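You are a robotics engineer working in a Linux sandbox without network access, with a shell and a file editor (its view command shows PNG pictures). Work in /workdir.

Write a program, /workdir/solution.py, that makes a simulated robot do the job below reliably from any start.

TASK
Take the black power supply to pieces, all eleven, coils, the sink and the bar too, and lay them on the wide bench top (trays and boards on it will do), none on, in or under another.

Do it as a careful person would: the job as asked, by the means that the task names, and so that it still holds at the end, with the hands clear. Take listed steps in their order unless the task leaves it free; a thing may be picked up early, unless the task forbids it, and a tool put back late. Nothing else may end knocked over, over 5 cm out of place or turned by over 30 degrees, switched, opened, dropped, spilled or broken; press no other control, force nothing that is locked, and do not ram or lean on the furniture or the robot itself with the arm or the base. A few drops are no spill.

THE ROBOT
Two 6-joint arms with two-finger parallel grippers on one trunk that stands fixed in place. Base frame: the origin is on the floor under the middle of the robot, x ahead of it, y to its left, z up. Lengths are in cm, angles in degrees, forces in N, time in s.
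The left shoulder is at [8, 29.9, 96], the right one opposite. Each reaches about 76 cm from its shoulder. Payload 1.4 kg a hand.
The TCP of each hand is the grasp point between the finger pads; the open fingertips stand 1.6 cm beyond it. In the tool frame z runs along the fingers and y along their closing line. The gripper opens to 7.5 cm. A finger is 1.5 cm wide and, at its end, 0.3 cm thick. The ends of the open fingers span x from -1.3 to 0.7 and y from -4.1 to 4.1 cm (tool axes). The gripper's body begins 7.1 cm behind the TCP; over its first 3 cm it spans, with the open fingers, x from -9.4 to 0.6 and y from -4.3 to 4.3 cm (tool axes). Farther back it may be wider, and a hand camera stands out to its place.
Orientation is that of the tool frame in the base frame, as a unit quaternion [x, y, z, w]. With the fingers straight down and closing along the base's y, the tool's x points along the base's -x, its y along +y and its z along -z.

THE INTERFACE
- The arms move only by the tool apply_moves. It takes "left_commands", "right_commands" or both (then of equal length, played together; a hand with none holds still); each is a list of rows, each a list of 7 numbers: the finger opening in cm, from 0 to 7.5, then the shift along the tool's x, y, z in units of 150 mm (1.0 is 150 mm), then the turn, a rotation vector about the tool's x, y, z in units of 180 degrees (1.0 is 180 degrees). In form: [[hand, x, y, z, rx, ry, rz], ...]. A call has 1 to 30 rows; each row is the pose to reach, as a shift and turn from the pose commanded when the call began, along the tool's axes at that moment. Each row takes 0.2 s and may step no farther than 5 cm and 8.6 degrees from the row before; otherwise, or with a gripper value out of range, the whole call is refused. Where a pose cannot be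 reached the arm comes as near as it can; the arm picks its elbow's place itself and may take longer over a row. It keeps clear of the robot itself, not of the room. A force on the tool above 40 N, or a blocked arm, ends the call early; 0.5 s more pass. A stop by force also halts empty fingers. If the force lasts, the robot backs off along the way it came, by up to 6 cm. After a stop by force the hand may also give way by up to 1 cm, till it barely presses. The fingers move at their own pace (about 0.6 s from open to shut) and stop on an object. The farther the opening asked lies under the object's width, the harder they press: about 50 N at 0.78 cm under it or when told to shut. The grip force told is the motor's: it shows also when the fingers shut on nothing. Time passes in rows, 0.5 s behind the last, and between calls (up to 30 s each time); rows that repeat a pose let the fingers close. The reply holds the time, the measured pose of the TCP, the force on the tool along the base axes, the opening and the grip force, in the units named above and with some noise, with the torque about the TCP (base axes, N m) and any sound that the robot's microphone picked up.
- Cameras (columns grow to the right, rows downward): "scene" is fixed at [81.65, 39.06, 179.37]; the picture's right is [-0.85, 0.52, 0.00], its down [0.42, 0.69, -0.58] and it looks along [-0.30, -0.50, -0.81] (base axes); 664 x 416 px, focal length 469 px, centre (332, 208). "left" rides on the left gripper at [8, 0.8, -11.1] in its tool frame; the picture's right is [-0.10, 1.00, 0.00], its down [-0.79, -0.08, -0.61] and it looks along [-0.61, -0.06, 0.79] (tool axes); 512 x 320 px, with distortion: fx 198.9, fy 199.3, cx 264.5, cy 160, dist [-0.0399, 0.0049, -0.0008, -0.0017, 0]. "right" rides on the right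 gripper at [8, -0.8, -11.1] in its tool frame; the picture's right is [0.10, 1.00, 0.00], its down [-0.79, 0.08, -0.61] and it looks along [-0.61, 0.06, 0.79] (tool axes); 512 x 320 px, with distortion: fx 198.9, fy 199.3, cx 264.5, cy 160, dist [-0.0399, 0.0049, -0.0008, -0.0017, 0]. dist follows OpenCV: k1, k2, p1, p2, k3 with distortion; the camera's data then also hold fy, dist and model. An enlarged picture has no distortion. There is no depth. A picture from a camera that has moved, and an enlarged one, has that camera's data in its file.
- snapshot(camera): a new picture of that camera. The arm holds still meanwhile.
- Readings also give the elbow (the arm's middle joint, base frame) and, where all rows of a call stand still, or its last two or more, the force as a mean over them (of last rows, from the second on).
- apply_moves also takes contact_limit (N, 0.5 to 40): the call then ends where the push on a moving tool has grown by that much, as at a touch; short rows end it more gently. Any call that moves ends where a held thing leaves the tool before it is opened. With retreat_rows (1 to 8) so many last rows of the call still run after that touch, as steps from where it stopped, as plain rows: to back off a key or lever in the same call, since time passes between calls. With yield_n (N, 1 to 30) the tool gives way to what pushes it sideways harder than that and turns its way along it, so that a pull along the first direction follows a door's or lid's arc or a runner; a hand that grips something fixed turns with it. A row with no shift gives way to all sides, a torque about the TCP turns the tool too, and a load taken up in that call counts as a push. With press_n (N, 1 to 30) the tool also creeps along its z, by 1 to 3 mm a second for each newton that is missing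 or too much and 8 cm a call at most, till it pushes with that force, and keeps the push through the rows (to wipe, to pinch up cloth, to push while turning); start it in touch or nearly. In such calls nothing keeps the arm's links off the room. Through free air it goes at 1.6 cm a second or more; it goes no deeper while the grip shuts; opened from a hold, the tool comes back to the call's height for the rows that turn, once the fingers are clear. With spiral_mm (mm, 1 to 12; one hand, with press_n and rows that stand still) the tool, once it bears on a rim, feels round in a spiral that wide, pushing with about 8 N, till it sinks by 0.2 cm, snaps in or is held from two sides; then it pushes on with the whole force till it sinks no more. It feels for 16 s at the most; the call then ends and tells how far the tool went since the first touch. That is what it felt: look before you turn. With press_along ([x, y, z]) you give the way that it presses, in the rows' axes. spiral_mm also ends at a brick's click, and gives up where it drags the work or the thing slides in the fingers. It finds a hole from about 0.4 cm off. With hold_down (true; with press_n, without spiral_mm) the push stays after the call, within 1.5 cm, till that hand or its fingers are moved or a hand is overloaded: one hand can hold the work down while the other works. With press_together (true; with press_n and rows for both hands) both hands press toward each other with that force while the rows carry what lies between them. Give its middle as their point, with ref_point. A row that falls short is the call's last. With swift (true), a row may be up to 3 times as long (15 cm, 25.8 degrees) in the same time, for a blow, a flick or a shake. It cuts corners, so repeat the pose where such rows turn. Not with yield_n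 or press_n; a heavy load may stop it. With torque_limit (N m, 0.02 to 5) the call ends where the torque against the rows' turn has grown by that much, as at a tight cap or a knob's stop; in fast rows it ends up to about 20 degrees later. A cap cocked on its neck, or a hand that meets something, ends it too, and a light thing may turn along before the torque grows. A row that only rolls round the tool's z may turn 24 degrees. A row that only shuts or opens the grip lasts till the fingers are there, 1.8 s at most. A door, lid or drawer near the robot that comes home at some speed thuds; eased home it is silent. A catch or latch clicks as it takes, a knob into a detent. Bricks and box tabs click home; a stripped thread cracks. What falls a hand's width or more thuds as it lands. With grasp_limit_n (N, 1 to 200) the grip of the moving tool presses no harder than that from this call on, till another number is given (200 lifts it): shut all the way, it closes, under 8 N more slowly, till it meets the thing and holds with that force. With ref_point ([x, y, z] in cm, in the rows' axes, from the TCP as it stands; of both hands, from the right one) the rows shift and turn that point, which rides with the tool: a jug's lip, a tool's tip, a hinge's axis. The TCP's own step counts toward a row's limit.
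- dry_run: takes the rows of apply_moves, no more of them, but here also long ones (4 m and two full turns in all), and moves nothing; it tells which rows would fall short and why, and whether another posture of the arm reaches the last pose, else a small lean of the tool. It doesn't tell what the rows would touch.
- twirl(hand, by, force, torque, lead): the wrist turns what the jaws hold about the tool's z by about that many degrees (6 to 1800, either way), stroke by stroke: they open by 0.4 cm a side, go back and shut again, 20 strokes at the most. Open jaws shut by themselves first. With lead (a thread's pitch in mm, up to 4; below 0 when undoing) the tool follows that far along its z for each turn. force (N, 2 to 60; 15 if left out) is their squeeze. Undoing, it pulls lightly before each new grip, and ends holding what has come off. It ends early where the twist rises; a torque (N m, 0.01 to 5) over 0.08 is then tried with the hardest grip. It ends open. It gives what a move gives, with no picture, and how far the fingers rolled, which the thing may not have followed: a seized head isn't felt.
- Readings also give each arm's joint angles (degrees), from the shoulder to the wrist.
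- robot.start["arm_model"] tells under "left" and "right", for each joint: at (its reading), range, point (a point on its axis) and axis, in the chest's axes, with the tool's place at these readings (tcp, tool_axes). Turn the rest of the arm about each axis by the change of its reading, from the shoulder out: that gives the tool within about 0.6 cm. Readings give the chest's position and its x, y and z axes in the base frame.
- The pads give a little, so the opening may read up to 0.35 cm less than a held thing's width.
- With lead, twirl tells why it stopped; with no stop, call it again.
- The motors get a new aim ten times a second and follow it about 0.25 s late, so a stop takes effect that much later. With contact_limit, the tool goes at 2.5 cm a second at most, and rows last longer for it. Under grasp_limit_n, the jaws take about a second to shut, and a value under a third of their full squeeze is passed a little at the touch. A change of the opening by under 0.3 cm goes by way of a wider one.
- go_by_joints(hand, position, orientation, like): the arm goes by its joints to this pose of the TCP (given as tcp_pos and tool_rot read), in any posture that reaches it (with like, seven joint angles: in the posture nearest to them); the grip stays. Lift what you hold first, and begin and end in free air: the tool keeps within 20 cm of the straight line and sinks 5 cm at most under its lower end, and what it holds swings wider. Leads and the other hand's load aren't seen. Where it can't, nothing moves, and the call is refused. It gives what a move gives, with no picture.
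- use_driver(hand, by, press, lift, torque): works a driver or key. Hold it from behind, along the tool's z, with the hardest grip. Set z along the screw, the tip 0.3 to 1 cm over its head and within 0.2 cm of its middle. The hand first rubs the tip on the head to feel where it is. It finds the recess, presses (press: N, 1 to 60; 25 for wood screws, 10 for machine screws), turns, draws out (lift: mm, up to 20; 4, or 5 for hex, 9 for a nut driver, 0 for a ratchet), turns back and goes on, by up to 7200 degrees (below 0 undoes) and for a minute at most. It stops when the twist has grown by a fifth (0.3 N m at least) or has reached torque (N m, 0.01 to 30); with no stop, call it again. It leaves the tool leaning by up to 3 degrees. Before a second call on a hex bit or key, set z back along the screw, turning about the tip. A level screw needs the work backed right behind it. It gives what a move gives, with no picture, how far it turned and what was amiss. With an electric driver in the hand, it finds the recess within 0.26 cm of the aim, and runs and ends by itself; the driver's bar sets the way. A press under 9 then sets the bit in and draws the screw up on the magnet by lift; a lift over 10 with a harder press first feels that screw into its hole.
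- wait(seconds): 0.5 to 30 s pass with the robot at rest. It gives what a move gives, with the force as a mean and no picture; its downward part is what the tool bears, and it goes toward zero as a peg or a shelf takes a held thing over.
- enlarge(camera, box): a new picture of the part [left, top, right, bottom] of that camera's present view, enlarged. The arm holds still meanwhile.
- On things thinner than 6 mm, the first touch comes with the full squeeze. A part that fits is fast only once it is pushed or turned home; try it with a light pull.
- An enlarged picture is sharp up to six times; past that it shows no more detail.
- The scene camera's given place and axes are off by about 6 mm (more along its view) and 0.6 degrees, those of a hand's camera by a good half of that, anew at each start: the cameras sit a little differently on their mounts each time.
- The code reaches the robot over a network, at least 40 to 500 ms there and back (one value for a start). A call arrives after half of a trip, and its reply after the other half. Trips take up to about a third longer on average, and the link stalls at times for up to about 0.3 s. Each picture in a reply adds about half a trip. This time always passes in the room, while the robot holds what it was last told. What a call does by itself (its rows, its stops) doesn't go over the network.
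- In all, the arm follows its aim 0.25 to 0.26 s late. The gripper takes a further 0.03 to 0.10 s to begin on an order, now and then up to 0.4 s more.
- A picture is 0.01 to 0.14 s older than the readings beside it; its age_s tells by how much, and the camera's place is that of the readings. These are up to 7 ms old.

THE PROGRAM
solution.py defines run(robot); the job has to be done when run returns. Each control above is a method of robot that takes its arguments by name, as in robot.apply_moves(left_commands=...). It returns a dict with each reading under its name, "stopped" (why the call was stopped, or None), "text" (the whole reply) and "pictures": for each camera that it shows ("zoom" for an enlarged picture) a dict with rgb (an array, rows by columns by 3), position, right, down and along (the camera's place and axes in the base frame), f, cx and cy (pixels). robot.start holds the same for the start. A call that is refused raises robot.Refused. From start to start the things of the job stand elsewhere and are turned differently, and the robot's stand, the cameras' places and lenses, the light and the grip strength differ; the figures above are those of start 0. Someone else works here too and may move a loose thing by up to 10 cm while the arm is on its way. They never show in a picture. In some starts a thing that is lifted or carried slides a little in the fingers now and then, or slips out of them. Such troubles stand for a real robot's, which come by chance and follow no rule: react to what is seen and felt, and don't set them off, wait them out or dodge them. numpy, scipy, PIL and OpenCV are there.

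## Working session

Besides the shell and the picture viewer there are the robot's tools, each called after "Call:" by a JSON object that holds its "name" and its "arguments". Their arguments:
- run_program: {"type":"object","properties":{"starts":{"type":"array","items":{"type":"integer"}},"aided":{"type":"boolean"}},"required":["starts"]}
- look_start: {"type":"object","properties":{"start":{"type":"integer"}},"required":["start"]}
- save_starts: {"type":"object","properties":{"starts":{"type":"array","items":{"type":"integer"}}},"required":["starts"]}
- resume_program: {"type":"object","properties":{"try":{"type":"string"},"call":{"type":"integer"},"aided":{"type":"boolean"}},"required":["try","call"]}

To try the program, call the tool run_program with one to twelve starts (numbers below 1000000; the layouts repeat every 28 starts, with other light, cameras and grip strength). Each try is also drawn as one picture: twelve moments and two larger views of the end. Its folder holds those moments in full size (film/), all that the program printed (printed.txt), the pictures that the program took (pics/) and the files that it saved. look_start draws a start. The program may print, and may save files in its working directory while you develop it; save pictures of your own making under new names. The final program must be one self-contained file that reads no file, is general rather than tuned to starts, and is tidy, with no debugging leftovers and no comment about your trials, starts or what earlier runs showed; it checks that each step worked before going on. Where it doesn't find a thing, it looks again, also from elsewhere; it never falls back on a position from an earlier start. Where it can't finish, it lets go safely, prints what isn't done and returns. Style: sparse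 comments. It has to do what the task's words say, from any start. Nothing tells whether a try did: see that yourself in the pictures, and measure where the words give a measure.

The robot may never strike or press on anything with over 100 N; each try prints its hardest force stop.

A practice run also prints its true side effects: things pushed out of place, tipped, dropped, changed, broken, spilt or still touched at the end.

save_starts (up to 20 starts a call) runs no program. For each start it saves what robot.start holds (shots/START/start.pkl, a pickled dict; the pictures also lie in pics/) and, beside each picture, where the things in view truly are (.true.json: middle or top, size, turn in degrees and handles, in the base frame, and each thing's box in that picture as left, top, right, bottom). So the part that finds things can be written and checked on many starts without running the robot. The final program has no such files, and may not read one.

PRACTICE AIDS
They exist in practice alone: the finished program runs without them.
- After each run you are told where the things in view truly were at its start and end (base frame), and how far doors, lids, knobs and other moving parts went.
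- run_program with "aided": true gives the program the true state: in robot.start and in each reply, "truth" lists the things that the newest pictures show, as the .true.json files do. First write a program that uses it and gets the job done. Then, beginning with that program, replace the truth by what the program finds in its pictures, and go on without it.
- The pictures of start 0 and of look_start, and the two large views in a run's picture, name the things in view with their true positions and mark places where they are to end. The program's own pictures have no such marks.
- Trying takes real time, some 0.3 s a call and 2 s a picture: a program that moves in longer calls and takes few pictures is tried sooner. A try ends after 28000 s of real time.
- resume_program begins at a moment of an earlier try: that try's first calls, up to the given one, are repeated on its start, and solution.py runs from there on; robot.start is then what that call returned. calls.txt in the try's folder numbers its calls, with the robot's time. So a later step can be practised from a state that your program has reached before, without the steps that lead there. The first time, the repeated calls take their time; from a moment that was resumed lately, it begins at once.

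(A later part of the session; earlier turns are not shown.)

```bash
cd /workdir && sed -n 1,480p src/d_job.py
```

```text
COILS = ["coils", "second coil"]
STEPS = ["far screw", "near screw", "hood", "fan", "bar", "sink", *COILS, "core", "board"]
# The finger pads' place in the supply's frame, the hand's turn against it, its leans, its opening, the piece's width.
GRIPS = {
    "fan": ((-3.1, -5.5, 6.3), 0, (15, 20), 4.2, 2.4),
    "bar": ((4.3, -3.6, 6.3), 90, (20, 24), 5.2, 3.8),
    "sink": ((4.2, 2.0, 4.8), 90, (20, 24, 28, 32, 36), 2.5, 1.15),
    "coils": ((4.3, -3.5, 3.8), 90, (20, 24), 6.0, 4.7),
    "core": ((4.3, -3.6, 3.8), 90, (20, 24), 5.2, 3.7),
    "board": ((0, 2.0, 3.1), 90, (22, 26, 30), 4.8, 3.3),
}
# Ways up that clear the tabs of the chassis.
WAYS_OUT = {"coils": [(0, 0.2, 4.3), (0, 0.7, 5.3)], "board": [(0, -1, 4.5)]}
# Where the right hand holds the supply down, from which ways, and how hard.
ON_BOARD = ((5.8, 2, 1.0), (177, 170, 163), 15)
ON_FLOOR = ((4.3, -3.55, 0.2), (154, 160), 22)
HOLDER_ROOM = (0, 22, -16, 9, 0, 1)
TAB = (0, 0, 10.0)
WALL = (2.5, -6.9, 7.7)
CARRY_Z = BENCH_Z + 10.8
HOOD_REACH = 64.5
SCREW_HOLDS = 850
FOUND = 0.45
# Swing and tilt of the three views that a place is searched from.
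SIDES = ((-65, 33), (50, 28), (10, 10))


def carried_points(p, R, load, width):
    """Points of the load and of the lower part of the hand, from the TCP."""
    axes, size = box_axes(load)
    body = load[0] + lattice(*[(0, s, 2 if abs(a[2]) > 0.7 else 7) for a, s in zip(axes, size)]) @ axes
    tool = np.vstack([hand_points(w, 1.5) for w in (width / 2, width + 1.6)]) @ R.T
    return body - p, np.unique(tool[tool[:, 2] < 11], axis=0)


def grips_on(hull, parts, play):
    """Grips across a thing's faces, some askew: the TCP, the tool's axes, the width, the opening and a merit."""
    grips = []
    for box, k in itertools.product([hull] + parts * (len(parts) > 1), range(3)):
        axes, (width, *size) = (np.roll(v, -k, 0) for v in box_axes(box))
        if width > 6.9:
            continue
        half = np.array(size) / 2
        steps = np.maximum(half[:, None] - [0.1, 0.8, 1.5, 9], 0)
        places = np.array(list(itertools.product(*[np.unique([-s, s]) for s in steps])))
        pads, inset = box.mean(0) + places @ axes[1:], (half - np.abs(places)).min(1)
        solid = box_distance(pads + np.array([[-0.5], [0.5]])[..., None] * width * axes[0], parts).max(0) < 0.2
        for side, skew in lattice((-1, 1, 2), (-40, 40, 5)):
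            square = np.c_[np.cross(side * axes[0], axes[1]), side * axes[0], axes[1]]
            Rs = square @ rot(1, range(0, 360, 15)) @ rot(0, skew)
            fine = solid & (inset > min(width / 2 * np.tan(np.radians(abs(skew))), max(half.min() - 0.5, 0.5)))
            for R in Rs[(Rs[:, 2, 2] < -0.1) & (Rs[:, 2, 0] > -0.5)]:
                opening = play + min(width + abs(skew) / 15, np.abs(axes @ R[:, 1]) @ [width, *size] + abs(skew) / 60)
                merits = (-2.5 * np.exp(-inset / 0.6) - norm((pads - hull.mean(0))[:, :2]) - abs(skew) / 10
                          - 2.5 * (1 + R[2, 2]) - 2 * abs(R[2, 1]))
                grips += [(pad - R @ PAD, R, width, min(opening, 7.5), m) for pad, m in zip(pads[fine], merits[fine])]
    return [np.array(v) for v in zip(*grips)]


class Job:
    def __init__(self, robot):
        self.belief = Filter()
        self.left, self.right = (Arm(robot, name, self.belief) for name in ("left", "right"))
        self.left.other, self.right.other = self.right, self.left
        self.bench = Bench()
        self.turned = dict.fromkeys(SCREWS, 0)
        self.work_pose = self.gap = self.holding = self.pressing = self.crowded = None
        self.loose, self.spotted, self.missing, self.failures = set(), set(), {}, dict.fromkeys(STEPS, 0)
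        self.astray, self.past, self.tried, self.set_down = {}, [], [], set()

    @property
    def todo(self):
        return [name for name in STEPS if name not in self.bench.laid and name not in self.missing]

    @property
    def seated(self):
        names = [name for name in self.todo if name not in self.astray]
        return [name for name in names if name != "second coil" or "coils" in names]

    @property
    def closed(self):
        return "hood" in self.todo

    def world(self, points):
        R, t = self.belief.supply
        return np.asarray(points, float) @ R.T + t

    def grip_pose(self, point, turn, lean, roll=0, part=PAD):
        R = hand(self.belief.x[44] + turn, lean, roll)
        return self.world(point) - R @ part, R

    def known(self):
        unseen = [corners((x - 5, x + 5, y - 5, y + 5, BENCH_Z, BENCH_Z + 4))
                  for name, (x, y, _) in self.missing.items() if name in self.set_down]
        return [self.world(corners(HOOD if self.closed else SHELL)), *self.bench.laid.values(), *unseen]

    def local(self, points):
        R, t = self.belief.supply
        return (points - t) @ R

    def from_supply(self, cam):
        R, t = self.belief.supply
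        return cam.into(R.T, -t @ R)

    def in_supply(self, point, within=1):
        return box_distance(point, self.known()[:1]) < within

    def on_bare_bench(self, box):
        middle, foreign = box.mean(0), self.bench.foreign(self.known(), 3)
        shaded = self.in_supply(middle, 7.5) and middle[0] < self.belief.x[42] + 8
        return on_bench(box) and middle[0] > self.bench.edge + 0.5 and (shaded or not self.bench.at(foreign, middle))

    def seat(self, name):
        return self.world(BODIES[name].hull + BODIES[name].seat)

    def fixed(self):
        parts = [part for name in self.seated for part in BODIES[name].parts_in(self.seat(name))]
        return [self.world(corners(box)) for box in CHASSIS + SMALL_CAPS * ("board" in self.seated)] + parts

    def solids(self):
        return self.fixed() + list(self.bench.laid.values())

    # Looking

    def measure_hand(self, arm):
        for x, y in ((38, 40), (42, 33), (34, 46), (42, 48), (32, 36)):
            arm.travel([x, y * arm.sign, 93], hand(0, 4), 7.5)
            tip = measure_tips(arm, arm.enlarge([160, 80, 384, 220]))
            if tip is not None:
                arm.tip_seen = tip
                return
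        raise Trouble("the fingertips cannot be made out")

    def sight(self, arm, reach=4, turn=8):
        """Finds the supply in a new picture and corrects the filter; False where it isn't seen."""
        belief = self.belief
        pic = arm.photo(self.world(corners(SHELL)), 6 + 5 * reach).pic
        cam, image = belief.predict(arm, pic)[0], brightness(pic)
        turns = np.arange(-turn, turn + 1, 4 if turn < 20 else 6)
        spread = np.diag([1.5, 1.5, 1.5, 4, 4, 4]) ** 2
        if self.closed:
            score, matched = match_hood(cam, image, reach, turns, 0.15 if reach < 8 else 0.3)
            model, tries = HOOD_EDGES, [fit_hood(c, image, spread) for c in (matched, cam)]
        else:
            shape = open_supply([name for name in PIECES if name in self.seated])
            score, matched = match_shape(cam, shape, reach, turns, 0.4 if reach < 8 else 0.7)
            model = shape.edges(matched.c)
            tries = [fit_edges(c, image, model, spread, (10, 6, 3, 2, 2)) for c in (matched, cam)]
        seen, fits, info = max(tries, key=lambda fit: fit[1].sum())
        noise = np.linalg.inv(info + 1e-3 * np.eye(6))
        share = fits.sum() / max(seen.inside(seen.project(model[0])).sum(), 150)
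        note('sight', arm.name[0], 'score %.2f share %.2f surprise %.1f' % (score, share, belief.surprise(arm, seen, noise)), seen.c - belief.predict(arm, pic)[0].c); keep(arm, pic, 'sight', seen=(seen.R, seen.c), todo=list(self.todo))  # DEV
        if share < 0.3 or score < 0.28 and share < 0.6:
            return False
        if belief.surprise(arm, seen, noise) > 25:
            belief.loosen_supply(8, 30)
            if belief.surprise(arm, seen, noise) > 60:
                return False
        belief.update(arm, seen, noise)
        if not self.closed and not self.astray:
            self.past.append((seen, [corners(box) for box in shape.boxes + shape.screens]))
        return True

    def view(self, cam, name, others):
        past = [(self.from_supply(old), [self.world(box) for box in then]) for old, then in self.past]
        loose, body = list(self.bench.laid.values()) + others, BODIES[name]
        return View(cam, body, self.fixed(), loose, body.parts_in(self.seat(name)), past, self.bench)

    def find_supply(self, arm):
        guess = self.belief.x[42:].copy()
        for x, y in ((0, 0), (0, 15), (0, -15), (10, 0), (-10, 0)):
            self.belief.x[42:44] = guess[:2] + [x, y]
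            self.belief.loosen_supply(10, 40)
            arm.travel(*arm.viewpoint(self.world(6 * UP), 38), 7.5)
            if self.sight(arm, 24 if self.closed else 15, 180 if self.closed else 48):
                return
        self.belief.x[42:] = guess
        raise Trouble("the supply is not to be seen")

    def look(self, arm, swing=0):
        for _ in range(2):
            arm.travel(*arm.viewpoint(self.world(5 * UP), 27, swing), 7.5)
            if self.sight(arm):
                return
            self.find_supply(arm)
        raise Trouble("the supply cannot be made out")

    def memorize(self, sides):
        """Pictures of the supply, to tell later where a piece has fallen in it."""
        for side in sides:
            self.left.travel(*self.left.viewpoint(self.world(3 * UP), 36, *side), 7.5)
            self.sight(self.left)

    def survey(self, arm, y, x=None, swing=0):
        x = self.bench.edge + 15 if x is None else max(x, 32)
        arm.travel(*arm.viewpoint(np.array([x, y, BENCH_Z]), 43, swing), 7.5)
        pic = arm.enlarge([0, 0, 512, 320])
        self.bench.add_view(Camera(pic, *arm.camera_pose(pic)), self.known())
        keep(arm, pic, 'survey', known=self.known(), bare=self.bench.bare.copy())  # DEV

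    def prepare(self):
        for arm in (self.right, self.left):
            self.measure_hand(arm)
        self.belief.x[42:] = 46, 10, -90
        self.find_supply(self.left)
        for swing in (-40, 0, 40):
            self.look(self.left, swing)
        x, y = self.belief.x[42:44]
        for back, swing in ((4, 0), (10, 50), (18, -50), (26, 50)):
            if self.bench.edge is None:
                self.survey(self.left, y + 18, x - back, swing)
        if self.bench.edge is None:
            raise Trouble("the bench's edge is not to be seen")
        x = max(self.bench.edge + 10.3, 42)
        y = max(30 - np.sqrt(max(50.3 ** 2 - (x - 6) ** 2, 200)), 2)
        self.survey(self.left, y - 5, x)
        clutter = self.bench.distance(self.bench.seen & ~self.bench.bare & (self.bench.cells[..., 0] > x - 6))
        spots = np.array([(x, y + k) for k in (0, 3, -3, 6, 9, 12)])
        room = self.bench.at(clutter, spots)
        spot = spots[np.argmax(room >= min(8, room.max()))]
        self.work_pose = np.r_[spot, max(self.left.bearing(spot) - 80, -100)]
        cells = self.bench.cells[self.bench.bare & (self.bench.cells[..., 0] > self.bench.edge + 3.5)]
        area = np.sum((cells[:, 1] > spot[1] + 10) & (norm(cells[:, :2] - [6, 30]) < 56)) * Bench.STEP ** 2
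        self.gap = np.interp(area, (450, 750), (1.8, 2.8))
        note('area', area, self.gap)  # DEV
        note('edge', self.bench.edge, 'work', self.work_pose, room)  # DEV

    # Handling

    def park(self, arm):
        arm.travel([28, 38 * arm.sign, 100], hand(0, 5))

    def hover(self, arm, grip, opening):
        """Brings the hand over a grip on the supply, and looks once more from there."""
        p, R = self.grip_pose(*grip)
        p = p + (FREE_AIR - lowest(p, R)) * UP
        arm.travel(p, arm.leaned(p, R), opening)
        before = self.grip_pose(*grip)[0]
        if not self.sight(arm, 3) or norm(self.grip_pose(*grip)[0] - before) > 2:
            raise Trouble("the supply has moved")
        return self.grip_pose(*grip)

    def descend(self, arm, p, R, up=UP):
        arm.move([(p + 3 * up, R)], step=2)
        arm.settle(p + 3 * up, R)
        arm.approach(p, R, step=1, hold=1, contact_limit=15)
        if norm(arm.pose()[0] - p) > 1.1 or arm.settle(p, R) > 0.8:
            note('short by', self.belief.supply[0].T @ (arm.pose()[0] - p), to_rv(arm.pose()[1] @ R.T), arm.get('ft_force'), arm.get('joint angles'), arm.other.get('joint angles')); keep(arm, arm.enlarge([0, 0, 512, 320]), 'short')  # DEV
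            raise Trouble("something is in the hand's way")

    def close_on(self, arm, width, slack=0.45):
        arm.grip(0)
        if abs(arm.width - width) > slack:
            raise Trouble("the grip missed")

    def check_hold(self, arm, width, stop):
        if arm.width < max(width - 0.5, 0.1) or "left the tool" in (stop or ""):
            raise Trouble("it slipped")

    def let_go(self, arm):
        arm.grip(arm.width + 1.6)
        arm.load = None
        arm.rise()

    def choose_grip(self, arms, tip, turns, leans, ways):
        """The most upright grip that can be taken along every way (a turn and a shift)."""
        best = (-np.inf,)
        for rank, arm in enumerate(arms):
            for turn in turns:
                for lean in leans:
                    p, R = self.grip_pose(tip, turn, lean)
                    margin = arm.margin(np.array([p + by for _, by in ways]), np.array([rz(a) @ R for a, _ in ways]))
                    merit = min(margin.min(), 12) - lean / 20 - 4 * rank
                    if margin.min() > 0 and merit > best[0]:
                        best = merit, arm, (tip, turn, lean)
        if len(best) == 1:
            raise Trouble("the supply is out of reach")
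        return best[1:]

    def arrange(self, aside=0):
        """Slides the supply to where both arms can work on it."""
        for _ in range(4):
            self.look(self.left)
            miss = self.work_pose + [0, aside, 0] - self.belief.x[42:]
            miss[2] = wrap(miss[2])
            if norm(miss[:2]) < 2.2 and abs(miss[2]) < 7:
                return
            tip = TAB if self.closed else WALL
            lever = self.world(tip) - self.world(np.zeros(3))
            ways = [(t * miss[2], np.r_[t * miss[:2], 0] + rz(t * miss[2]) @ lever - lever)
                    for t in np.linspace(0, 1, 6)]
            above = [(a, by + 3.5 * UP) for a, by in (ways[0], ways[-1])]
            arm, grip = self.choose_grip([self.left, self.right], tip, range(0, 360, 90 if self.closed else 180),
                                         range(0 if self.closed else 20, 61, 10), ways + above)
            note('slide', arm.name, grip, miss)  # DEV
            if arm is self.right:
                self.park(self.left)
                self.look(arm)
            width = 3.15 if grip[1] % 180 else 0.25
            p, R = self.hover(arm, grip, width + 2)
            self.descend(arm, p, R)
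            self.close_on(arm, width)
            relief = (8 if self.closed else 2) * UP
            way = [braced(p + by, rz(a) @ R, arm.sign, relief) for a, by in ways]
            arm.move([(*way[0], 0.6), *way[1:], (p + ways[-1][1], rz(miss[2]) @ R, 0.6)], step=1.2, turn=5, hold=2)
            there, turned = arm.pose()
            angle = to_rv(turned @ R.T)[2]
            self.belief.x[42:] += np.r_[(there - p + lever - rz(angle) @ lever)[:2], angle]
            self.belief.loosen_supply(2, 6)
            self.let_go(arm)
            if arm is self.right:
                self.park(arm)
        raise Trouble("the supply will not slide")

    def hold_down(self, where):
        self.park(self.left)
        arm, (tip, turns, force) = self.right, where
        self.look(arm, 25)
        turn = max(turns, key=lambda a: min(arm.margin(*self.grip_pose(tip, a, 55, 90, TIP)), 8))
        p, R = self.grip_pose(tip, turn, 55, 90, TIP)
        back = rz(self.belief.x[44] + turn) @ [-5, 0, 3]
        arm.travel(p + back + (FREE_AIR - lowest(p + back, R)) * UP, R, 0)
        arm.move([(p + back, R)], step=2)
        self.holding = "near"
        if not self.sight(arm, 3) or norm(self.grip_pose(tip, turn, 55, 90, TIP)[0] - p) > 2:
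            raise Trouble("the supply has moved")
        p, R = self.grip_pose(tip, turn, 55, 90, TIP)
        arm.move([(p + 1.4 * UP, R)], step=1.5)
        arm.settle(p + 1.4 * UP, R, 0.15, 3)
        arm.shift(-1.7 * UP, step=0.5, hold=1)
        touch = arm.pose()[0]
        for most_give in (6.2, 5):
            self.pressing = [braced(touch - 0.5 * UP, R, arm.sign, -push * UP, most_give) for push in (7, force)]
            stop = arm.move(self.pressing, step=0.7, hold=2)
            if not stop:
                break
        note('held', self.belief.supply[0].T @ (touch - p), self.belief.supply[0].T @ (arm.pose()[0] - p), arm.get('ft_force'), arm.lag())  # DEV
        if stop or norm(arm.pose()[0] - p) > 1.3:
            raise Trouble("the supply is not held down")
        self.holding = where

    def release(self):
        if self.holding:
            arm, self.holding = self.right, None
            p, R = arm.pose()
            back = -6 * R[:, 2] * [1, 1, 0] + 3 * UP
            arm.move([(p + 1.2 * UP, R, 1.0), (p + back, R)], step=1.5)
            self.park(arm)

    def rank_spots(self, arm, p, R, load, width, known, gap, near=False):
        """Turns and places that would set the load (its corners, gripped at p, R) on bare bench, the best first."""
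        room, heights = self.bench.room(known), self.bench.heights(self.known())
        body, tool = carried_points(p, R, load, width)
        spots = self.bench.cells[::2, ::2][room[::2, ::2] > 1]
        spots = spots[(norm(spots[:, :2] - [6, 30 * arm.sign]) < 68) & (norm(spots[:, :2]) > 36)]
        if self.holding or "board" in self.todo[1:]:
            spots = spots[(spots[:, 1] - self.work_pose[1]) * arm.sign > (6 if arm is self.left else 30)]
        options = []
        for turn, tilt in lattice((-150, 150, 31), (0, 12, 2 if gap < 2.3 else 1)):
            T = rz(turn) @ from_rv(-tilt * R[:, 1])
            outline = body @ T.T
            gaps = self.bench.at(room, spots[:, None] + outline).min(1)
            fall = np.clip(outline[:, 2].min() - (tool @ T[2]).min() + 0.1, 0, 0.6)
            at, gaps = spots[gaps > 1.2] + (fall - outline[:, 2].min()) * UP, gaps[gaps > 1.2]
            points = at[:, None] + tool @ T.T
            clear = (points[..., 2] > np.maximum(self.bench.at(heights, points), BENCH_Z)).all(1)
            at, gaps = at[clear], gaps[clear]
            if len(at):
                margins = arm.margin(at + 2 * UP, np.tile(T @ R, (len(at), 1, 1)))
                aside = norm((at[:, None] + outline)[..., :2] - [self.bench.edge, self.work_pose[1]])
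                packing = -aside.max(1) if near else np.minimum(aside.min(1), 50)
                twist = np.abs(turn - arm.bearing(at) + arm.bearing(p))
                merit = (3 * np.minimum(gaps, gap) + 0.25 * packing + 0.05 * np.minimum(margins, 12)
                         - twist / 120 - tilt / 50 - 3 * fall)
                options += [(m, T, spot) for m, spot in zip(merit[margins > 2], at[margins > 2])]
        return [o[1:] for o in sorted(options, key=lambda o: -o[0])]

    def kept_free(self):
        """A place for the board, the last and the largest piece from inside."""
        if "board" in self.todo[1:]:
            tip, turn, leans, _, width = GRIPS["board"]
            (p, R), load = self.grip_pose(tip, turn, leans[0]), self.seat("board")
            for T, spot in self.rank_spots(self.left, p, R, load, width, self.known(), 2.4, True)[:1]:
                return [spot + (load - p) @ T.T]
        return []

    def carry_way(self, arm, points, spot, S):
        """Poses from where the hand is to above the spot, as low as the things on the way allow."""
        (start, now), heights = arm.pose(), self.bench.heights(self.known())
        rest, t = to_rv(S @ now.T)[2], np.linspace(0, 1, 25)
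        turns, square = t * rest, wrap(-90 - self.belief.x[44])
        if arm.load == "hood" and not self.astray:  # It stays square to the bench's edge till it is past the chassis.
            turns = np.interp(t, (0, 0.125, 0.375, 1), (0, square, square, rest))
        ps, Rs = start + t[:, None] * (spot - start) * [1, 1, 0], rz(turns - rest) @ S
        at = ps[:, None] + points @ tr(Rs)
        floor = np.maximum(self.bench.at(heights, at) + 1.5, BENCH_Z + 3)
        room = np.minimum.accumulate((at[..., 2] - floor).min(1)[::-1])[::-1]
        ps[:, 2] -= np.maximum(np.r_[0, 0, 0, room[:-3]], 0)
        return [(q, arm.leaned(q, T)) for q, T in zip(ps[3::3], Rs[3::3])]

    def choose_spot(self, arm, p, R, load):
        gap = 4 if arm.load == "hood" else self.gap
        pair = arm.load == "coils" and not self.astray
        kept = self.kept_free() if arm is self.left and arm.load != "board" else []
        turns = levelling(load), levelling(load, -R[:, 2])
        for turn, spared in [*itertools.product(turns, (kept, [])), (np.eye(3), [])]:
            S, box = turn @ R, p + (load - p) @ turn.T
            points = np.vstack(carried_points(p, S, box, arm.width)) @ S
            spots = self.rank_spots(arm, p, S, box, arm.width, self.known() + spared, gap, arm.load == "board")
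            for T, spot in spots[:600:6]:
                way = self.carry_way(arm, points, spot, T @ S)
                if min(arm.margin(*pose) for pose in way) > 0 and (
                        not pair or self.plan_parting(upright(spot + (box - p) @ T.T), 0.4)):
                    return way, spot, T @ S
        self.crowded = arm
        raise Trouble("there is no room on the bench")

    def lift(self, arm, p, R, load, way, step=0.9):
        """Takes the load along these shifts and on up, above the supply's walls."""
        width, top = arm.width, p + way[-1] * [1, 1, 0] + (CARRY_Z - load[:, 2].min()) * UP
        way = [(p + by, R) for by in way if arm.aim()[0][2] < p[2] + by[2] < top[2]]
        self.check_hold(arm, width, arm.move(way + [(top, arm.leaned(top, R))], step=step))

    def lay(self, arm, p, R, load):
        """Carries what was gripped at p, R to a free spot and sets it down."""
        name, width = arm.load, arm.width
        for attempt in range(3):
            height = arm.aim()[0][2]
            way, spot, S = self.choose_spot(arm, p, R, load)
            note('lay', name, spot, 'turn', to_rv(S @ R.T))  # DEV
            sag = np.clip(arm.lag(), 0, 3) * UP
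            way = [(q + sag, T) for q, T in way + [(spot + 2.5 * UP, S)]]
            self.check_hold(arm, width, arm.move(way, step=2.5))
            self.check_hold(arm, width, arm.approach(spot - 0.3 * UP, S, step=0.6, hold=1))
            there, S = arm.pose()
            box = there + (load - p) @ R @ S.T
            note('down', there - spot, arm.get('ft_force'), arm.width)  # DEV
            if there[2] - spot[2] < 2.2 + attempt:
                self.astray.pop(name, None)
                self.bench.laid[name] = upright(box)
                self.let_go(arm)
                return
            self.bench.laid[f"in the way of the {name} {attempt}"] = box
            top = there + (height - there[2]) * UP
            arm.move([(there + 3 * UP, S), (top, arm.leaned(top, S))], step=1.5)
        raise Trouble("it cannot be set down")

    def register(self, arm, name, box, others, reach):
        """How well the piece shows about this box from where the hand is, and the shift that fits best."""
        view = self.view(arm.photo(box, 35), name, others)
        shifts = lattice((-reach, reach, 21), (-reach, reach, 21), (0, 0, 1))
        scores = view.score(BODIES[name], np.tile(box_axes(box)[0].T, (len(shifts), 1, 1)), box.mean(0) + shifts)
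        best = np.argmax(scores - 0.1 * norm(shifts))
        note('register', name, '%.2f' % scores[best], shifts[best]); keep(arm, view.cam.pic, 'register', boxes=BODIES[name].parts_in(box + shifts[best]))  # DEV
        return scores[best], shifts[best]

    def confirm(self, arm, name):
        """Checks that the piece lies where it was put; if not, it counts as astray."""
        box = self.bench.laid[name]
        arm.travel(*arm.viewpoint(box.mean(0), 22 + BODIES[name].size.max()), 7.5)
        del self.bench.laid[name]
        self.astray[name] = box.mean(0)
        self.set_down.add(name)
        score, shift = self.register(arm, name, box, [], 1.5)
        if score > FOUND:
            self.bench.laid[name] = box + shift / 2
            del self.astray[name]
        else:
            self.failures[name] += 1

    # The steps

    def plan_strokes(self, axis):
        """The lean and the yaws that turn a screw farthest at one stroke."""
        plans = []
        for lean in (15, 25, 35):
            yaws = self.left.bearing(axis) + np.arange(-120, 121, 5)
            R = hand(yaws, lean)
```

```bash
cd /workdir && sed -n 481,990p src/d_job.py
```

```text
            fine = self.left.margin(axis + 0.5 * UP - R[..., 2], R) > 7
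            runs = np.cumsum(~fine)
            yaws = yaws[fine & (runs == runs[24])]
            if len(yaws) > 10:
                plans.append((np.ptp(yaws) - lean, lean, yaws[0], yaws[-1]))
        if not plans:
            raise Trouble("the screw is out of reach")
        return max(plans)[1:]

    def comes_up(self, arm):
        """Tries what is held with a light pull, and goes back where it is still fast."""
        aim = arm.aim()
        for by, least in ((1.1, 0.32), (0.9, 0.4)):
            height = min(arm.pose()[0][2], arm.aim()[0][2] + 0.1)
            arm.shift(by * UP, step=0.5)
            note('rise', by, arm.pose()[0][2] - height)  # DEV
            if arm.pose()[0][2] < height + least:
                arm.move([aim], step=0.5)
                return False
        return True

    def unscrew(self, name):
        arm, head = self.left, np.r_[SCREWS[name], 9.45]
        self.arrange()
        self.survey(arm, self.work_pose[1] + 28)
        lean, first, last = self.plan_strokes(self.world(head))
        middle = (first + last) / 2
        note('strokes', lean, first, last)  # DEV
        self.descend(arm, *self.hover(arm, (head, middle - self.belief.x[44], lean), 3.2))

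        def poses(a, b):
            axis = self.world(head) + min(self.turned[name], 1200) / 360 * 0.08 * UP
            return [(axis - R[:, 2], R) for R in hand(np.linspace(a, b, int(abs(b - a) / 20) + 2)[1:], lean)]

        arm.move(poses(middle, first), turn=25, swift=True)
        while self.turned[name] < 2400:
            arm.settle(*poses(first, first)[0], 0.15)
            self.close_on(arm, 1.2, 0.35)
            if arm.move(poses(first, last), turn=25, swift=True):
                raise Trouble("the screw jams")
            self.turned[name] += last - first
            p, R = arm.aim()
            if self.turned[name] > SCREW_HOLDS and self.comes_up(arm):
                break
            arm.grip(3.2)
            arm.move(poses(last, first), turn=25, swift=True)
        else:
            raise Trouble("the screw does not come out")
        arm.load, load = name, self.world(head * [1, 1, 0] + corners((-0.9, 0.9, -0.9, 0.9, 8.1, 10.3)))
        self.lift(arm, p, R, load - 1.5 * UP, [2.5 * UP])
        self.lay(arm, p, R, load)
        self.confirm(arm, name)

    def lift_hood(self):
        if norm(self.belief.x[42:44] - [6, -30]) > HOOD_REACH:
            self.arrange(-4.5)
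        self.park(self.left)
        for swing in (-25, 25, 0):
            self.look(self.right, swing)
        for y in (-22, -42):
            self.survey(self.right, y)
        arm, grip = self.choose_grip([self.right, self.left], TAB, (0, 90, 180, 270), range(10, 71, 5),
                                     [(0, k * UP) for k in (0, 5, 11.5)])
        note('hood', arm.name, grip)  # DEV
        if arm is self.left:
            self.park(self.right)
        self.look(arm)
        width = 3.15 if grip[1] % 180 else 0.25
        p, R = self.hover(arm, grip, width + 2.4)
        self.descend(arm, p, R)
        self.close_on(arm, width, 0.2 + width / 10)
        arm.load, load, (p, R) = "hood", self.seat("hood"), arm.pose()
        self.belief.loosen_supply(0.5, 2)
        for height in (2, 4.5, 7.5, 10, 10.4):
            stop = arm.approach(p + height * UP, R, step=0.7, hold=1)
            note('hood up', arm.pose()[0] - p, to_rv(arm.pose()[1] @ R.T), arm.get('ft_force'), arm.width)  # DEV
            self.check_hold(arm, width, stop)
        if arm.pose()[0][2] < p[2] + 9:
            raise Trouble("the hood does not come off")
        self.lay(arm, p, R, load)
        self.confirm(arm, "hood")
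        self.park(arm)

    def pull(self, arm, name):
        start, slack, width = arm.pose(), arm.lag(), arm.width
        for rise in (2.8, 1.2, 1.2, 1.2, 1.2, 1.2):
            if self.right.lag() > -1:
                self.right.move(self.pressing, step=0.7, hold=2)
                note('pressed again', self.right.lag(), self.right.get('ft_force'))  # DEV
            stop = arm.shift(rise * UP, step=0.3, hold=1)
            note('pull', arm.lag() - slack, arm.pose()[0][2] - start[0][2], arm.get('ft_force'), arm.width)  # DEV
            risen = arm.pose()[0][2] > start[0][2] + 1.2
            if "pop" in arm.reply["text"] or risen and arm.lag() - slack < 1.2 and arm.width > width - 0.5:
                self.loose.add(name)
            if name in self.loose:
                arm.load = name
            self.check_hold(arm, width, stop)
            if risen and name in self.loose:
                return
        arm.move([start], step=0.5)
        raise Trouble("it does not come loose")

    def take_out(self, name):
        arm, (tip, turn, leans, opening, width) = self.left, GRIPS[name]
        where = ON_FLOOR if name == "board" else ON_BOARD
        if self.holding != where or self.right.adrift:
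            self.release()
            self.arrange()
            self.memorize(SIDES[:2])
            self.hold_down(where)
        else:
            self.memorize(SIDES[:1])
        self.survey(arm, self.work_pose[1] + 28)
        self.look(arm, 20)
        _, grip = self.choose_grip([arm], tip, [turn], leans, [(0, 0 * UP), (0, 3 * UP)])
        p, R = self.hover(arm, grip, opening)
        self.descend(arm, p, R)
        if name == "bar":
            arm.grip(0)
            if arm.width > width + 0.45:
                arm.grip(opening)
                arm.shift(0.4 * UP)
        self.close_on(arm, width)
        p, R = arm.pose()
        load = self.world(corners(bounds(PIECES[name])))
        self.pull(arm, name)
        self.belief.loosen_supply(0.3, 1)
        if name == "board":
            self.release()
        self.lift(arm, p, R, load, WAYS_OUT.get(name, [(0, 0, 0)]) @ self.belief.supply[0].T)
        self.lay(arm, p, R, load)
        if name != "coils":
            self.confirm(arm, name)

    def locate(self, arm, box, shape, reach, turns, step=0.2):
        """Where the shape, expected in the box, is seen from where the hand is."""
        cam = arm.photo(box, 10 + 8 * reach)
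        axes, middle = box_axes(box)[0], np.r_[box.mean(0)[:2], box[:, 2].min()]
        R = rz(np.degrees(np.arctan2(axes[0, 1], axes[0, 0])))
        score, seen = match_shape(cam.into(R, middle), shape, reach, turns, step)
        R = cam.R.T @ seen.R
        found = (corners(bounds(shape.boxes)) - seen.c) @ R.T + cam.c
        note('locate %.2f' % score, found.mean(0) - box.mean(0), to_rv(R)[2]); keep(arm, cam.pic, 'locate', seen=(seen.R, seen.c), shape=shape.__dict__)  # DEV
        return score, found

    def plan_pick(self, arm, hull, parts, obstacles, spare=0.05, play=1.4):
        """The best grip on a loose thing: merit, the hand's pose, the way out, width and opening; or None."""
        obstacles = [box for box in obstacles if box_distance(hull.mean(0), [box]) < 18]
        clutter = self.bench.foreign(self.known() + [hull], 4)
        grips = grips_on(hull, parts, play)
        ps, Rs, widths, openings, merits = grips
        tips = np.tile(lattice((-0.7, 0.6, 2), (-0.5, 0.5, 2), (0, TIP[2], 2)), (len(ps), 1, 1))
        tips[..., 1] *= openings[:, None]
        points = ps[:, None] + tips @ tr(Rs)
        rooms = np.minimum(box_distance(points, obstacles + parts), points[..., 2] - BENCH_Z).min(1)
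        ps, Rs, widths, openings, merits, rooms = (v[rooms > spare] for v in (*grips, rooms))
        if not len(ps):
            return None
        margins = np.minimum(arm.margin(ps, Rs), arm.margin(ps + 3 * UP, Rs))
        merits = merits + np.where(margins > 5 * spare, 0.2 * np.minimum(margins, 12), -np.inf)
        for p, R in self.tried:
            merits -= 3 * ((norm(ps - p) < 1.5) & (norm(to_rv(Rs @ R.T)) < 25))
        hopes, best = merits - 7 * np.exp(-np.minimum(rooms, 0.7) / 0.3), (-np.inf,)
        for i in np.argsort(-hopes)[:1500]:
            if hopes[i] <= best[0] + 0.1:
                break
            p, R = ps[i], Rs[i]
            shut, wide = (p + hand_points(w, 0.8) @ R.T for w in (max(widths[i] - 0.3, 0), openings[i]))
            for up in (unit(UP - R[:, 1] * R[2, 1]), -R[:, 2]):
                path = np.vstack([np.outer((0, 0.8, 1.6, 2.4), up), 3 * up + np.outer((0, 1, 2, 4), UP)])[:, None]
                room = min(clearance(wide + path, obstacles + parts), clearance(shut + path[::2], obstacles))
                merit, swept = merits[i] - 7 * np.exp(-min(room, 0.7) / 0.3), wide + path
                if room > spare and merit > best[0] and (swept[..., 2] > self.bench.at(clutter, swept)).all():
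                    best = merit, p, R, up, widths[i], openings[i]
        return best if len(best) > 1 else None

    def plan_parting(self, pair, spare=0.05):
        """The best grip on one coil of the pair, that coil's box and the other's; or None."""
        others = [box for name, box in self.bench.laid.items() if name != "coils"] + self.known()[:1]
        plans = [(self.plan_pick(self.left, a, [a], others + [b], spare), a, b)
                 for a, b in itertools.permutations(halves(pair))]
        return max((plan for plan in plans if plan[0]), key=lambda plan: plan[0][0], default=None)

    def part_coils(self):
        arm, pair = self.left, self.bench.laid["coils"]
        shape = Shape(np.array(PIECES["coils"]) - [4.3, 4.3, -3.6, -3.6, 1.4, 1.4],
                      [e for x in (-1.25, 1.25) for e in outline(x - 0.62, x + 0.62, -1.15, 1.15, 3.7)])
        if norm(arm.pose()[0] - pair.mean(0)) > 15:
            arm.travel(*arm.viewpoint(pair.mean(0), 24), 7.5)
        for _ in range(4):
            score, pair = self.locate(arm, pair, shape, 2, range(-12, 13, 4))
            plan = self.plan_parting(pair)
            if score < 0.3 or plan is None:
                self.astray = dict.fromkeys(COILS, self.bench.laid.pop("coils").mean(0))
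                raise Trouble("the coils do not stand as they were put")
            (_, p, R, up, width, opening), taken, left = plan
            if norm(arm.pose()[0] - p - 4 * UP) < 2.5 and abs(to_rv(R @ arm.pose()[1].T)[2]) < 20:
                break
            top = p + (FREE_AIR - lowest(p, R)) * UP
            arm.travel(top, arm.leaned(top, R), opening)
            arm.move([(p + 4 * UP, arm.leaned(p + 4 * UP, R))])
        arm.grip(opening)
        self.descend(arm, p, R, up)
        self.close_on(arm, width)
        arm.load, self.bench.laid["coils"], (p, R) = "second coil", left, arm.pose()
        self.lift(arm, p, R, taken + 1.5 * UP, [3 * UP], 1.2)
        self.lay(arm, p, R, taken)
        self.confirm(arm, "second coil")
        self.confirm(arm, "coils")

    # Pieces that went astray

    def seek(self, arm, name, centre, reach, others):
        """Looks at the place from three sides: how sure it is that the piece is there, and its box."""
        body, cams = BODIES[name], []
        half, beside = reach + body.size.max() / 3, name != "hood" and self.in_supply(centre, 6)
        for swing, tilt in SIDES:
            arm.travel(*arm.viewpoint(centre, 21 + half, swing * arm.sign, tilt), 7.5)
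            tied = beside and self.sight(arm)
            cam = arm.photo(centre + corners((-half, half, -half, half, -2, 3)))
            cams.append((cam.into(*self.belief.supply), tied))
        if beside and not any(tied for _, tied in cams):
            self.find_supply(arm)
            raise Trouble("the supply has moved")
        cams, play = [self.from_supply(cam) for cam, _ in cams], 0.35 if all(tied for _, tied in cams) else 1
        score, box = search_hood(cams, centre) if name == "hood" else (0, None)
        if score < 0.52:
            views = [self.view(cam, name, others) for cam in cams]
            twins = name == "coils" and "second coil" in self.astray and not others
            score, box = search(body, views, self.solids() + others, centre, reach, play, twins)
            for seat in map(self.seat, COILS * (name in COILS)):  # The search cannot thread a coil on the core.
                seen = np.mean([view.score(body, self.belief.supply[0][None], seat.mean(0)[None]) for view in views])
                if seen > max(score - 0.7, -0.1) and box_distance(seat.mean(0), others) > 0:
                    score, box = seen + 0.7, seat
        note('seek', name, arm.name, centre, reach, '%.2f' % score, box.mean(0), box_axes(box)[0][:, 2]); [keep(arm, c.pic, 'seek', boxes=body.parts_in(box), args=(name, c.R, c.c, self.solids() + others, centre, reach), play=play) for c in cams]  # DEV
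        return score, box

    def candidates(self, arm, name, centres, others):
        """Rough finds about these places: a clear one at once, the two best of the rest at the end."""
        found = []
        for centre in centres:
            centre[0] = np.clip(centre[0], max(self.bench.edge + 5, 32), self.bench.edge + 28)
            if norm(centre[:2] - [6, 30 * arm.sign]) < 70:
                found.append(self.seek(arm, name, centre, 13, others))
                if found[-1][0] > 1:
                    yield found.pop()
        yield from [f for f in sorted(found, key=lambda f: -f[0])[:2] if f[0] > FOUND / 2]

    def find(self, arm, name, others):
        """Seeks the piece from where it was last known back to the supply, then all round; its box or None."""
        if name in self.spotted | self.set_down:
            score, box = self.seek(arm, name, self.astray[name], 4, others)
            if score > (0.6 * FOUND if name in self.set_down and self.on_bare_bench(box) else 2 * FOUND):
                return box
        last, guess = np.r_[self.astray[name][:2], BENCH_Z + 3], (FOUND / 3, None)
        home = last if name in self.set_down else self.world(3 * UP)
        line = np.linspace(home, last, int(norm(last - home) / 16 + 1.55))[::-1]
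        for centres in (line, last + 18 * rz(np.arange(0, 360, 60))[..., 0]):
            for first, rough in self.candidates(arm, name, centres, others):
                score, box = self.seek(arm, name, rough.mean(0), 4, others)
                likely = name not in self.set_down if self.in_supply(box.mean(0)) else self.on_bare_bench(box)
                if score > (FOUND if likely else 2 * FOUND):
                    return box
                merit = min((first + score) / 2, 1.5 * score)
                if likely and norm((box - rough).mean(0)) < 2.5 and merit > guess[0]:
                    guess = merit, box
            if guess[0] > 0.8 * FOUND:
                break
        return guess[1]

    def work_free(self, arm, box):
        """Raises what is held a little, to the side where it clears the tabs of the chassis."""
        (p, R), slack, width = arm.aim(), arm.lag(), arm.width
        points = self.local(BODIES[arm.load].rim @ box_axes(box)[0] + box.mean(0)) + np.outer(range(2, 9), UP)[:, None]
        walls = [corners(wall) for wall in CHASSIS]
        aside = max(lattice((0, 0, 1), (-2, 2, 9), (0, 0, 1)),
                    key=lambda by: min(box_distance(points + by, walls).min(), 0.5) - 0.1 * norm(by))
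        aside = self.belief.supply[0] @ aside
        way = [(p + by, R) for by in (UP, 2 * UP + aside, 3.3 * UP + aside)]
        self.check_hold(arm, width, arm.move(way, step=0.6, hold=1))
        note('free', aside, arm.lag() - slack, arm.get('ft_force'), arm.width)  # DEV
        if arm.lag() - slack > 2.4:
            arm.move([(p, R)], step=0.6)
            arm.load = None
            raise Trouble("it is stuck")
        return aside

    def come_over(self, arm, name, box, others, p, R):
        """Brings the hand above p; gives the shift of the piece's box as it is seen from there."""
        top, middle = p + max(max(FREE_AIR, box[:, 2].max() + 2) - lowest(p, R), 0) * UP, self.local(box.mean(0))
        arm.travel(top, arm.leaned(top, R), 7.5)
        if name == "hood":
            return 0
        if self.in_supply(box.mean(0), 3) and self.sight(arm, 3):
            return self.world(middle) - box.mean(0)
        return self.register(arm, name, box, others, 1)[1]

    def plan_push(self, arm, body, box, obstacles):
        """A level stroke of the shut fingers that shoves a thing toward bare bench: start, end, tool axes; or None."""
        field, parts, middle = Field(obstacles, box.mean(0), 20), body.parts_in(box), box.mean(0)
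        clutter = self.bench.foreign(self.known() + [box], 4)
        room, fingers = self.bench.room(self.known()), hand_points(0, 1)
        inner, steps, best = body.inner @ box_axes(box)[0] + middle, np.arange(-7, 11, 0.5), (-np.inf,)
        for angle in self.belief.x[44] + np.arange(0, 360, 30):
            ahead, aside, _ = rz(angle).T
            moved = inner + np.outer(range(20), ahead)[:, None]
            need = np.argmax(np.r_[self.bench.at(room, moved).min(1) > 2, True])
            free = np.argmax(np.r_[self.bench.at(clutter, moved).max(1) > BENCH_Z + 5, True]) - 2
            jam = field.sunk(moved[:need + 1] + 0.3 * UP)
            free, jam = min(free, np.argmax(np.r_[jam > jam[0] + 0.02, True]) + 2), jam.max()
            if ahead[0] < -0.45 or free < 2:
                continue
            for turn, lean, offset, depth in lattice((0, 270, 4), (0, 45, 4), (-0.4, 0.4, 5), (-0.25, 0.3, 3)):
                R = hand(angle + turn, lean)
                touch = middle + offset * body.size.max() * aside + depth * np.ptp(box[:, 2]) * UP
                line = touch + np.outer(steps, ahead) - R @ TIP
                points = line[:, None] + fingers @ R.T
                apart = box_distance(points, parts).min(1)
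                start = np.argmax(apart < 0.45) - 1
                if apart.min() > -0.45 or start < 0:
                    continue
                down = points[start] + np.outer(range(8), UP)[:, None]
                spare = min(field.at(down).min(), box_distance(down, parts).min())
                clear = (field.at(points) > 0.2) & (points[..., 2] > self.bench.at(clutter, points))
                length = min(np.argmin(np.r_[clear[start:].all(1), False]) / 2 - 1.5, need + 1, free, 11)
                p, end = line[start], line[start] + (length + 1) * ahead
                merit = (length - 1.3 * need - 25 * jam - 4 * abs(offset) - 2 * depth - 7 * np.exp(-spare / 0.3)
                         - 4 * sum(norm(p - q) < 2 for q, _ in self.tried))
                if (spare > 0.1 and length > 1 and merit > best[0]
                        and arm.margin(np.array([p, p + 3 * UP, end]), np.array([R] * 3)).min() > 2):
                    best = merit, p, end, R
        return best[1:] or None

    def push(self, arm, name, box, others):
        """Shoves a piece that gives no grip; False where that cannot be done either."""
        plan = self.plan_push(arm, BODIES[name], box, self.solids() + others)
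        if plan is None:
            return False
        start, end, R = plan
        self.tried.append((start, R))
        note('push', name, self.local(start), self.local(end), self.belief.supply[0].T @ R[:, 2])  # DEV
        self.park(arm.other)
        shift = self.come_over(arm, name, box, others, start + 3 * UP, R)
        arm.grip(0)
        self.descend(arm, start + shift, R)
        arm.approach(end + shift, R, step=0.5, contact_limit=14)
        there = arm.pose()[0]
        arm.approach(there + unit(start - end) * 0.7 + 0.3 * UP, R, step=0.7)
        self.astray[name] = box.mean(0) + there - start
        self.spotted.discard(name)
        self.failures[name] += 1
        self.belief.loosen_supply(2, 6)
        return True

    def best_pick(self, arms, name, box, others):
        """An arm and its grip, or None. The second arm and narrow openings are for when nothing else is good."""
        best = (-np.inf, None)
        for (spare, play), arm in itertools.product(((0.05, 1.4), (-0.1, 0.8)), arms):
            if best[0] < -5:
                plan = self.plan_pick(arm, box, BODIES[name].parts_in(box), self.solids() + others, spare, play)
                if plan and plan[0] - arms.index(arm) > best[0]:
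                    best = plan[0] - arms.index(arm), (arm, plan)
        return best[1]

    def pick_up(self, arm, plan, name, box, others):
        _, p, R, up, width, opening = plan
        self.tried.append((p, R))
        note('pick', name, arm.name, '%.1f' % plan[0], 'pad', p + R @ PAD - box.mean(0), 'along', R[:, 2], 'close', R[:, 1], 'up', up, '%.1f %.1f' % (width, opening))  # DEV
        shift = self.come_over(arm, name, box, others, p + 3 * up, R)
        p, box = p + shift, box + shift
        arm.grip(opening + 0.8 * (name == "hood"))
        self.descend(arm, p, R, up)
        arm.grip(0)
        if not 0.45 * width < arm.width < opening - 0.2:
            raise Trouble("the grip missed")
        arm.load, (p, R) = name, arm.pose()
        self.spotted.clear()
        self.set_down.discard(name)
        if name == "hood":
            self.lift(arm, p, R, box - UP, [2 * up])
        else:
            swing = min(p[2] - norm(box - p).max() * np.clip(3.2 - np.trace(levelling(box, -R[:, 2])), 0, 1),
                        box[:, 2].min(), lowest(p, R) + 2)
            self.lift(arm, p, R, swing * UP[None], [self.work_free(arm, box)])
        self.bench.laid.update({"the other coil": others[0]} if others else {})
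        try:
            self.lay(arm, p, R, box)
        finally:
            self.bench.laid.pop("the other coil", None)
        self.tried.clear()
        self.confirm(arm, name)
        self.park(arm)

    def put_off(self, name):
        self.missing[name] = self.astray.pop(name)
        self.tried.clear()

    def recover(self):
        """Finds what is astray, and moves a piece of it that does not lie apart on the bench."""
        side = np.mean(list(self.astray.values()), 0)[1] - self.work_pose[1]
        seeker, boxes = self.left if side > -9 else self.right, {}
        self.park(seeker.other)
        for name in list(self.astray):
            box = self.find(seeker, name, list(boxes.values()))
            if box is None or self.failures[name] > 7:
                self.put_off(name)
            else:
                boxes[name], self.astray[name] = box, box.mean(0)
                self.spotted.add(name)
        seats = [self.seat(name) for name in boxes]
        near = 1.8 if "hood" in boxes else 0.7
        if all(box_distance(box, seats).max() < near and self.failures[name] < 3 for name, box in boxes.items()):
            self.astray.clear()
            self.spotted.clear()
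            return
        for name, box in sorted(boxes.items(), key=lambda item: -item[1][:, 2].max()):
            others = [b for n, b in boxes.items() if n != name and n in self.astray]
            taken = self.known() + others + [self.world(corners(HOLDER_ROOM))] * ("board" in self.seated)
            if on_bench(box) and self.bench.room(taken)[self.bench.cover(box)].min() > 0.7:
                self.bench.laid[name] = upright(box)
                del self.astray[name]
                continue
            first = self.crowded.other if self.crowded else self.right if name == "hood" else seeker
            shove = name != "hood" and self.failures[name] in (4, 6)
            pick = None if shove else self.best_pick([first, first.other], name, box, others)
            if pick and pick[0] is not seeker:
                self.park(seeker)
                box = self.seek(seeker.other, name, box.mean(0), 4, others)[1]
                pick = self.best_pick([seeker.other], name, box, others)
                self.park(seeker.other)
            if pick:
                return self.pick_up(*pick, name, box, others)
            if on_bench(box) and np.trace(levelling(box)) > 2.985 and self.bench.apart(box, self.known() + others):
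                self.bench.laid[name] = upright(box)
                del self.astray[name]
        for name in self.astray:
            if self.push(seeker, name, boxes[name], [b for n, b in boxes.items() if n != name and n in self.astray]):
                return self.park(seeker)
        self.park(seeker)
        if self.astray:
            raise Trouble("it cannot be got at")

    def step(self):
        name = self.todo[0]
        if self.work_pose is None:
            self.prepare()
        elif self.astray:
            self.release()
            self.recover()
        elif name in SCREWS:
            self.unscrew(name)
        elif name == "hood":
            self.lift_hood()
        elif name == "second coil":
            self.part_coils()
        else:
            self.take_out(name)

    def back_off(self):
        """Puts down what a hand still holds, notes what may be astray, and takes both hands clear."""
        for arm in (self.left, self.right):
            if arm is self.right and self.holding:
                self.release()
                continue
            if arm.load:
                pair = arm.load == "coils" and not self.astray
                self.astray.update(dict.fromkeys(COILS if pair else [arm.load], arm.pose()[0]))
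            if arm.opening == 0 and arm.width > 0.1:
                arm.move([arm.pose()], step=0.6)
                if arm.load:
                    arm.shift(-min(lowest(*arm.pose()) - BENCH_Z, 14) * UP, step=0.5, contact_limit=6)
            arm.load = None
            if arm.opening == 0:
                arm.grip(arm.width + 1.4)
            self.park(arm)
        name = self.todo[0] if self.todo and not self.astray else None
        if name in self.loose or self.turned.get(name, 0) > SCREW_HOLDS:
            self.astray = dict.fromkeys(COILS if name == "coils" else [name], self.seat(name).mean(0))

    def attempt(self, action):
        name = next(iter(self.astray), (self.todo or STEPS)[0])
        try:
            action()
            return True
        except Exception as trouble:
            print(f"{name}: {trouble}")
            self.failures[name] += 1
            return False

    def take_clear(self):
        return any(self.attempt(self.back_off) for _ in range(3))

    def work(self):
        while self.todo and max(self.failures.values()) < 10:
            if not self.attempt(self.step) and not self.take_clear():
                return


def run(robot):
    job = Job(robot)
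    job.work()
    if job.missing:
        job.astray, job.missing, job.failures = job.missing, {}, dict.fromkeys(STEPS, 0)
        job.work()
    left = ["taking the hands clear"] * (not job.take_clear()) + job.todo + list(job.missing)
    print("Not done: " + ", ".join(left) if left else "Done.")
```

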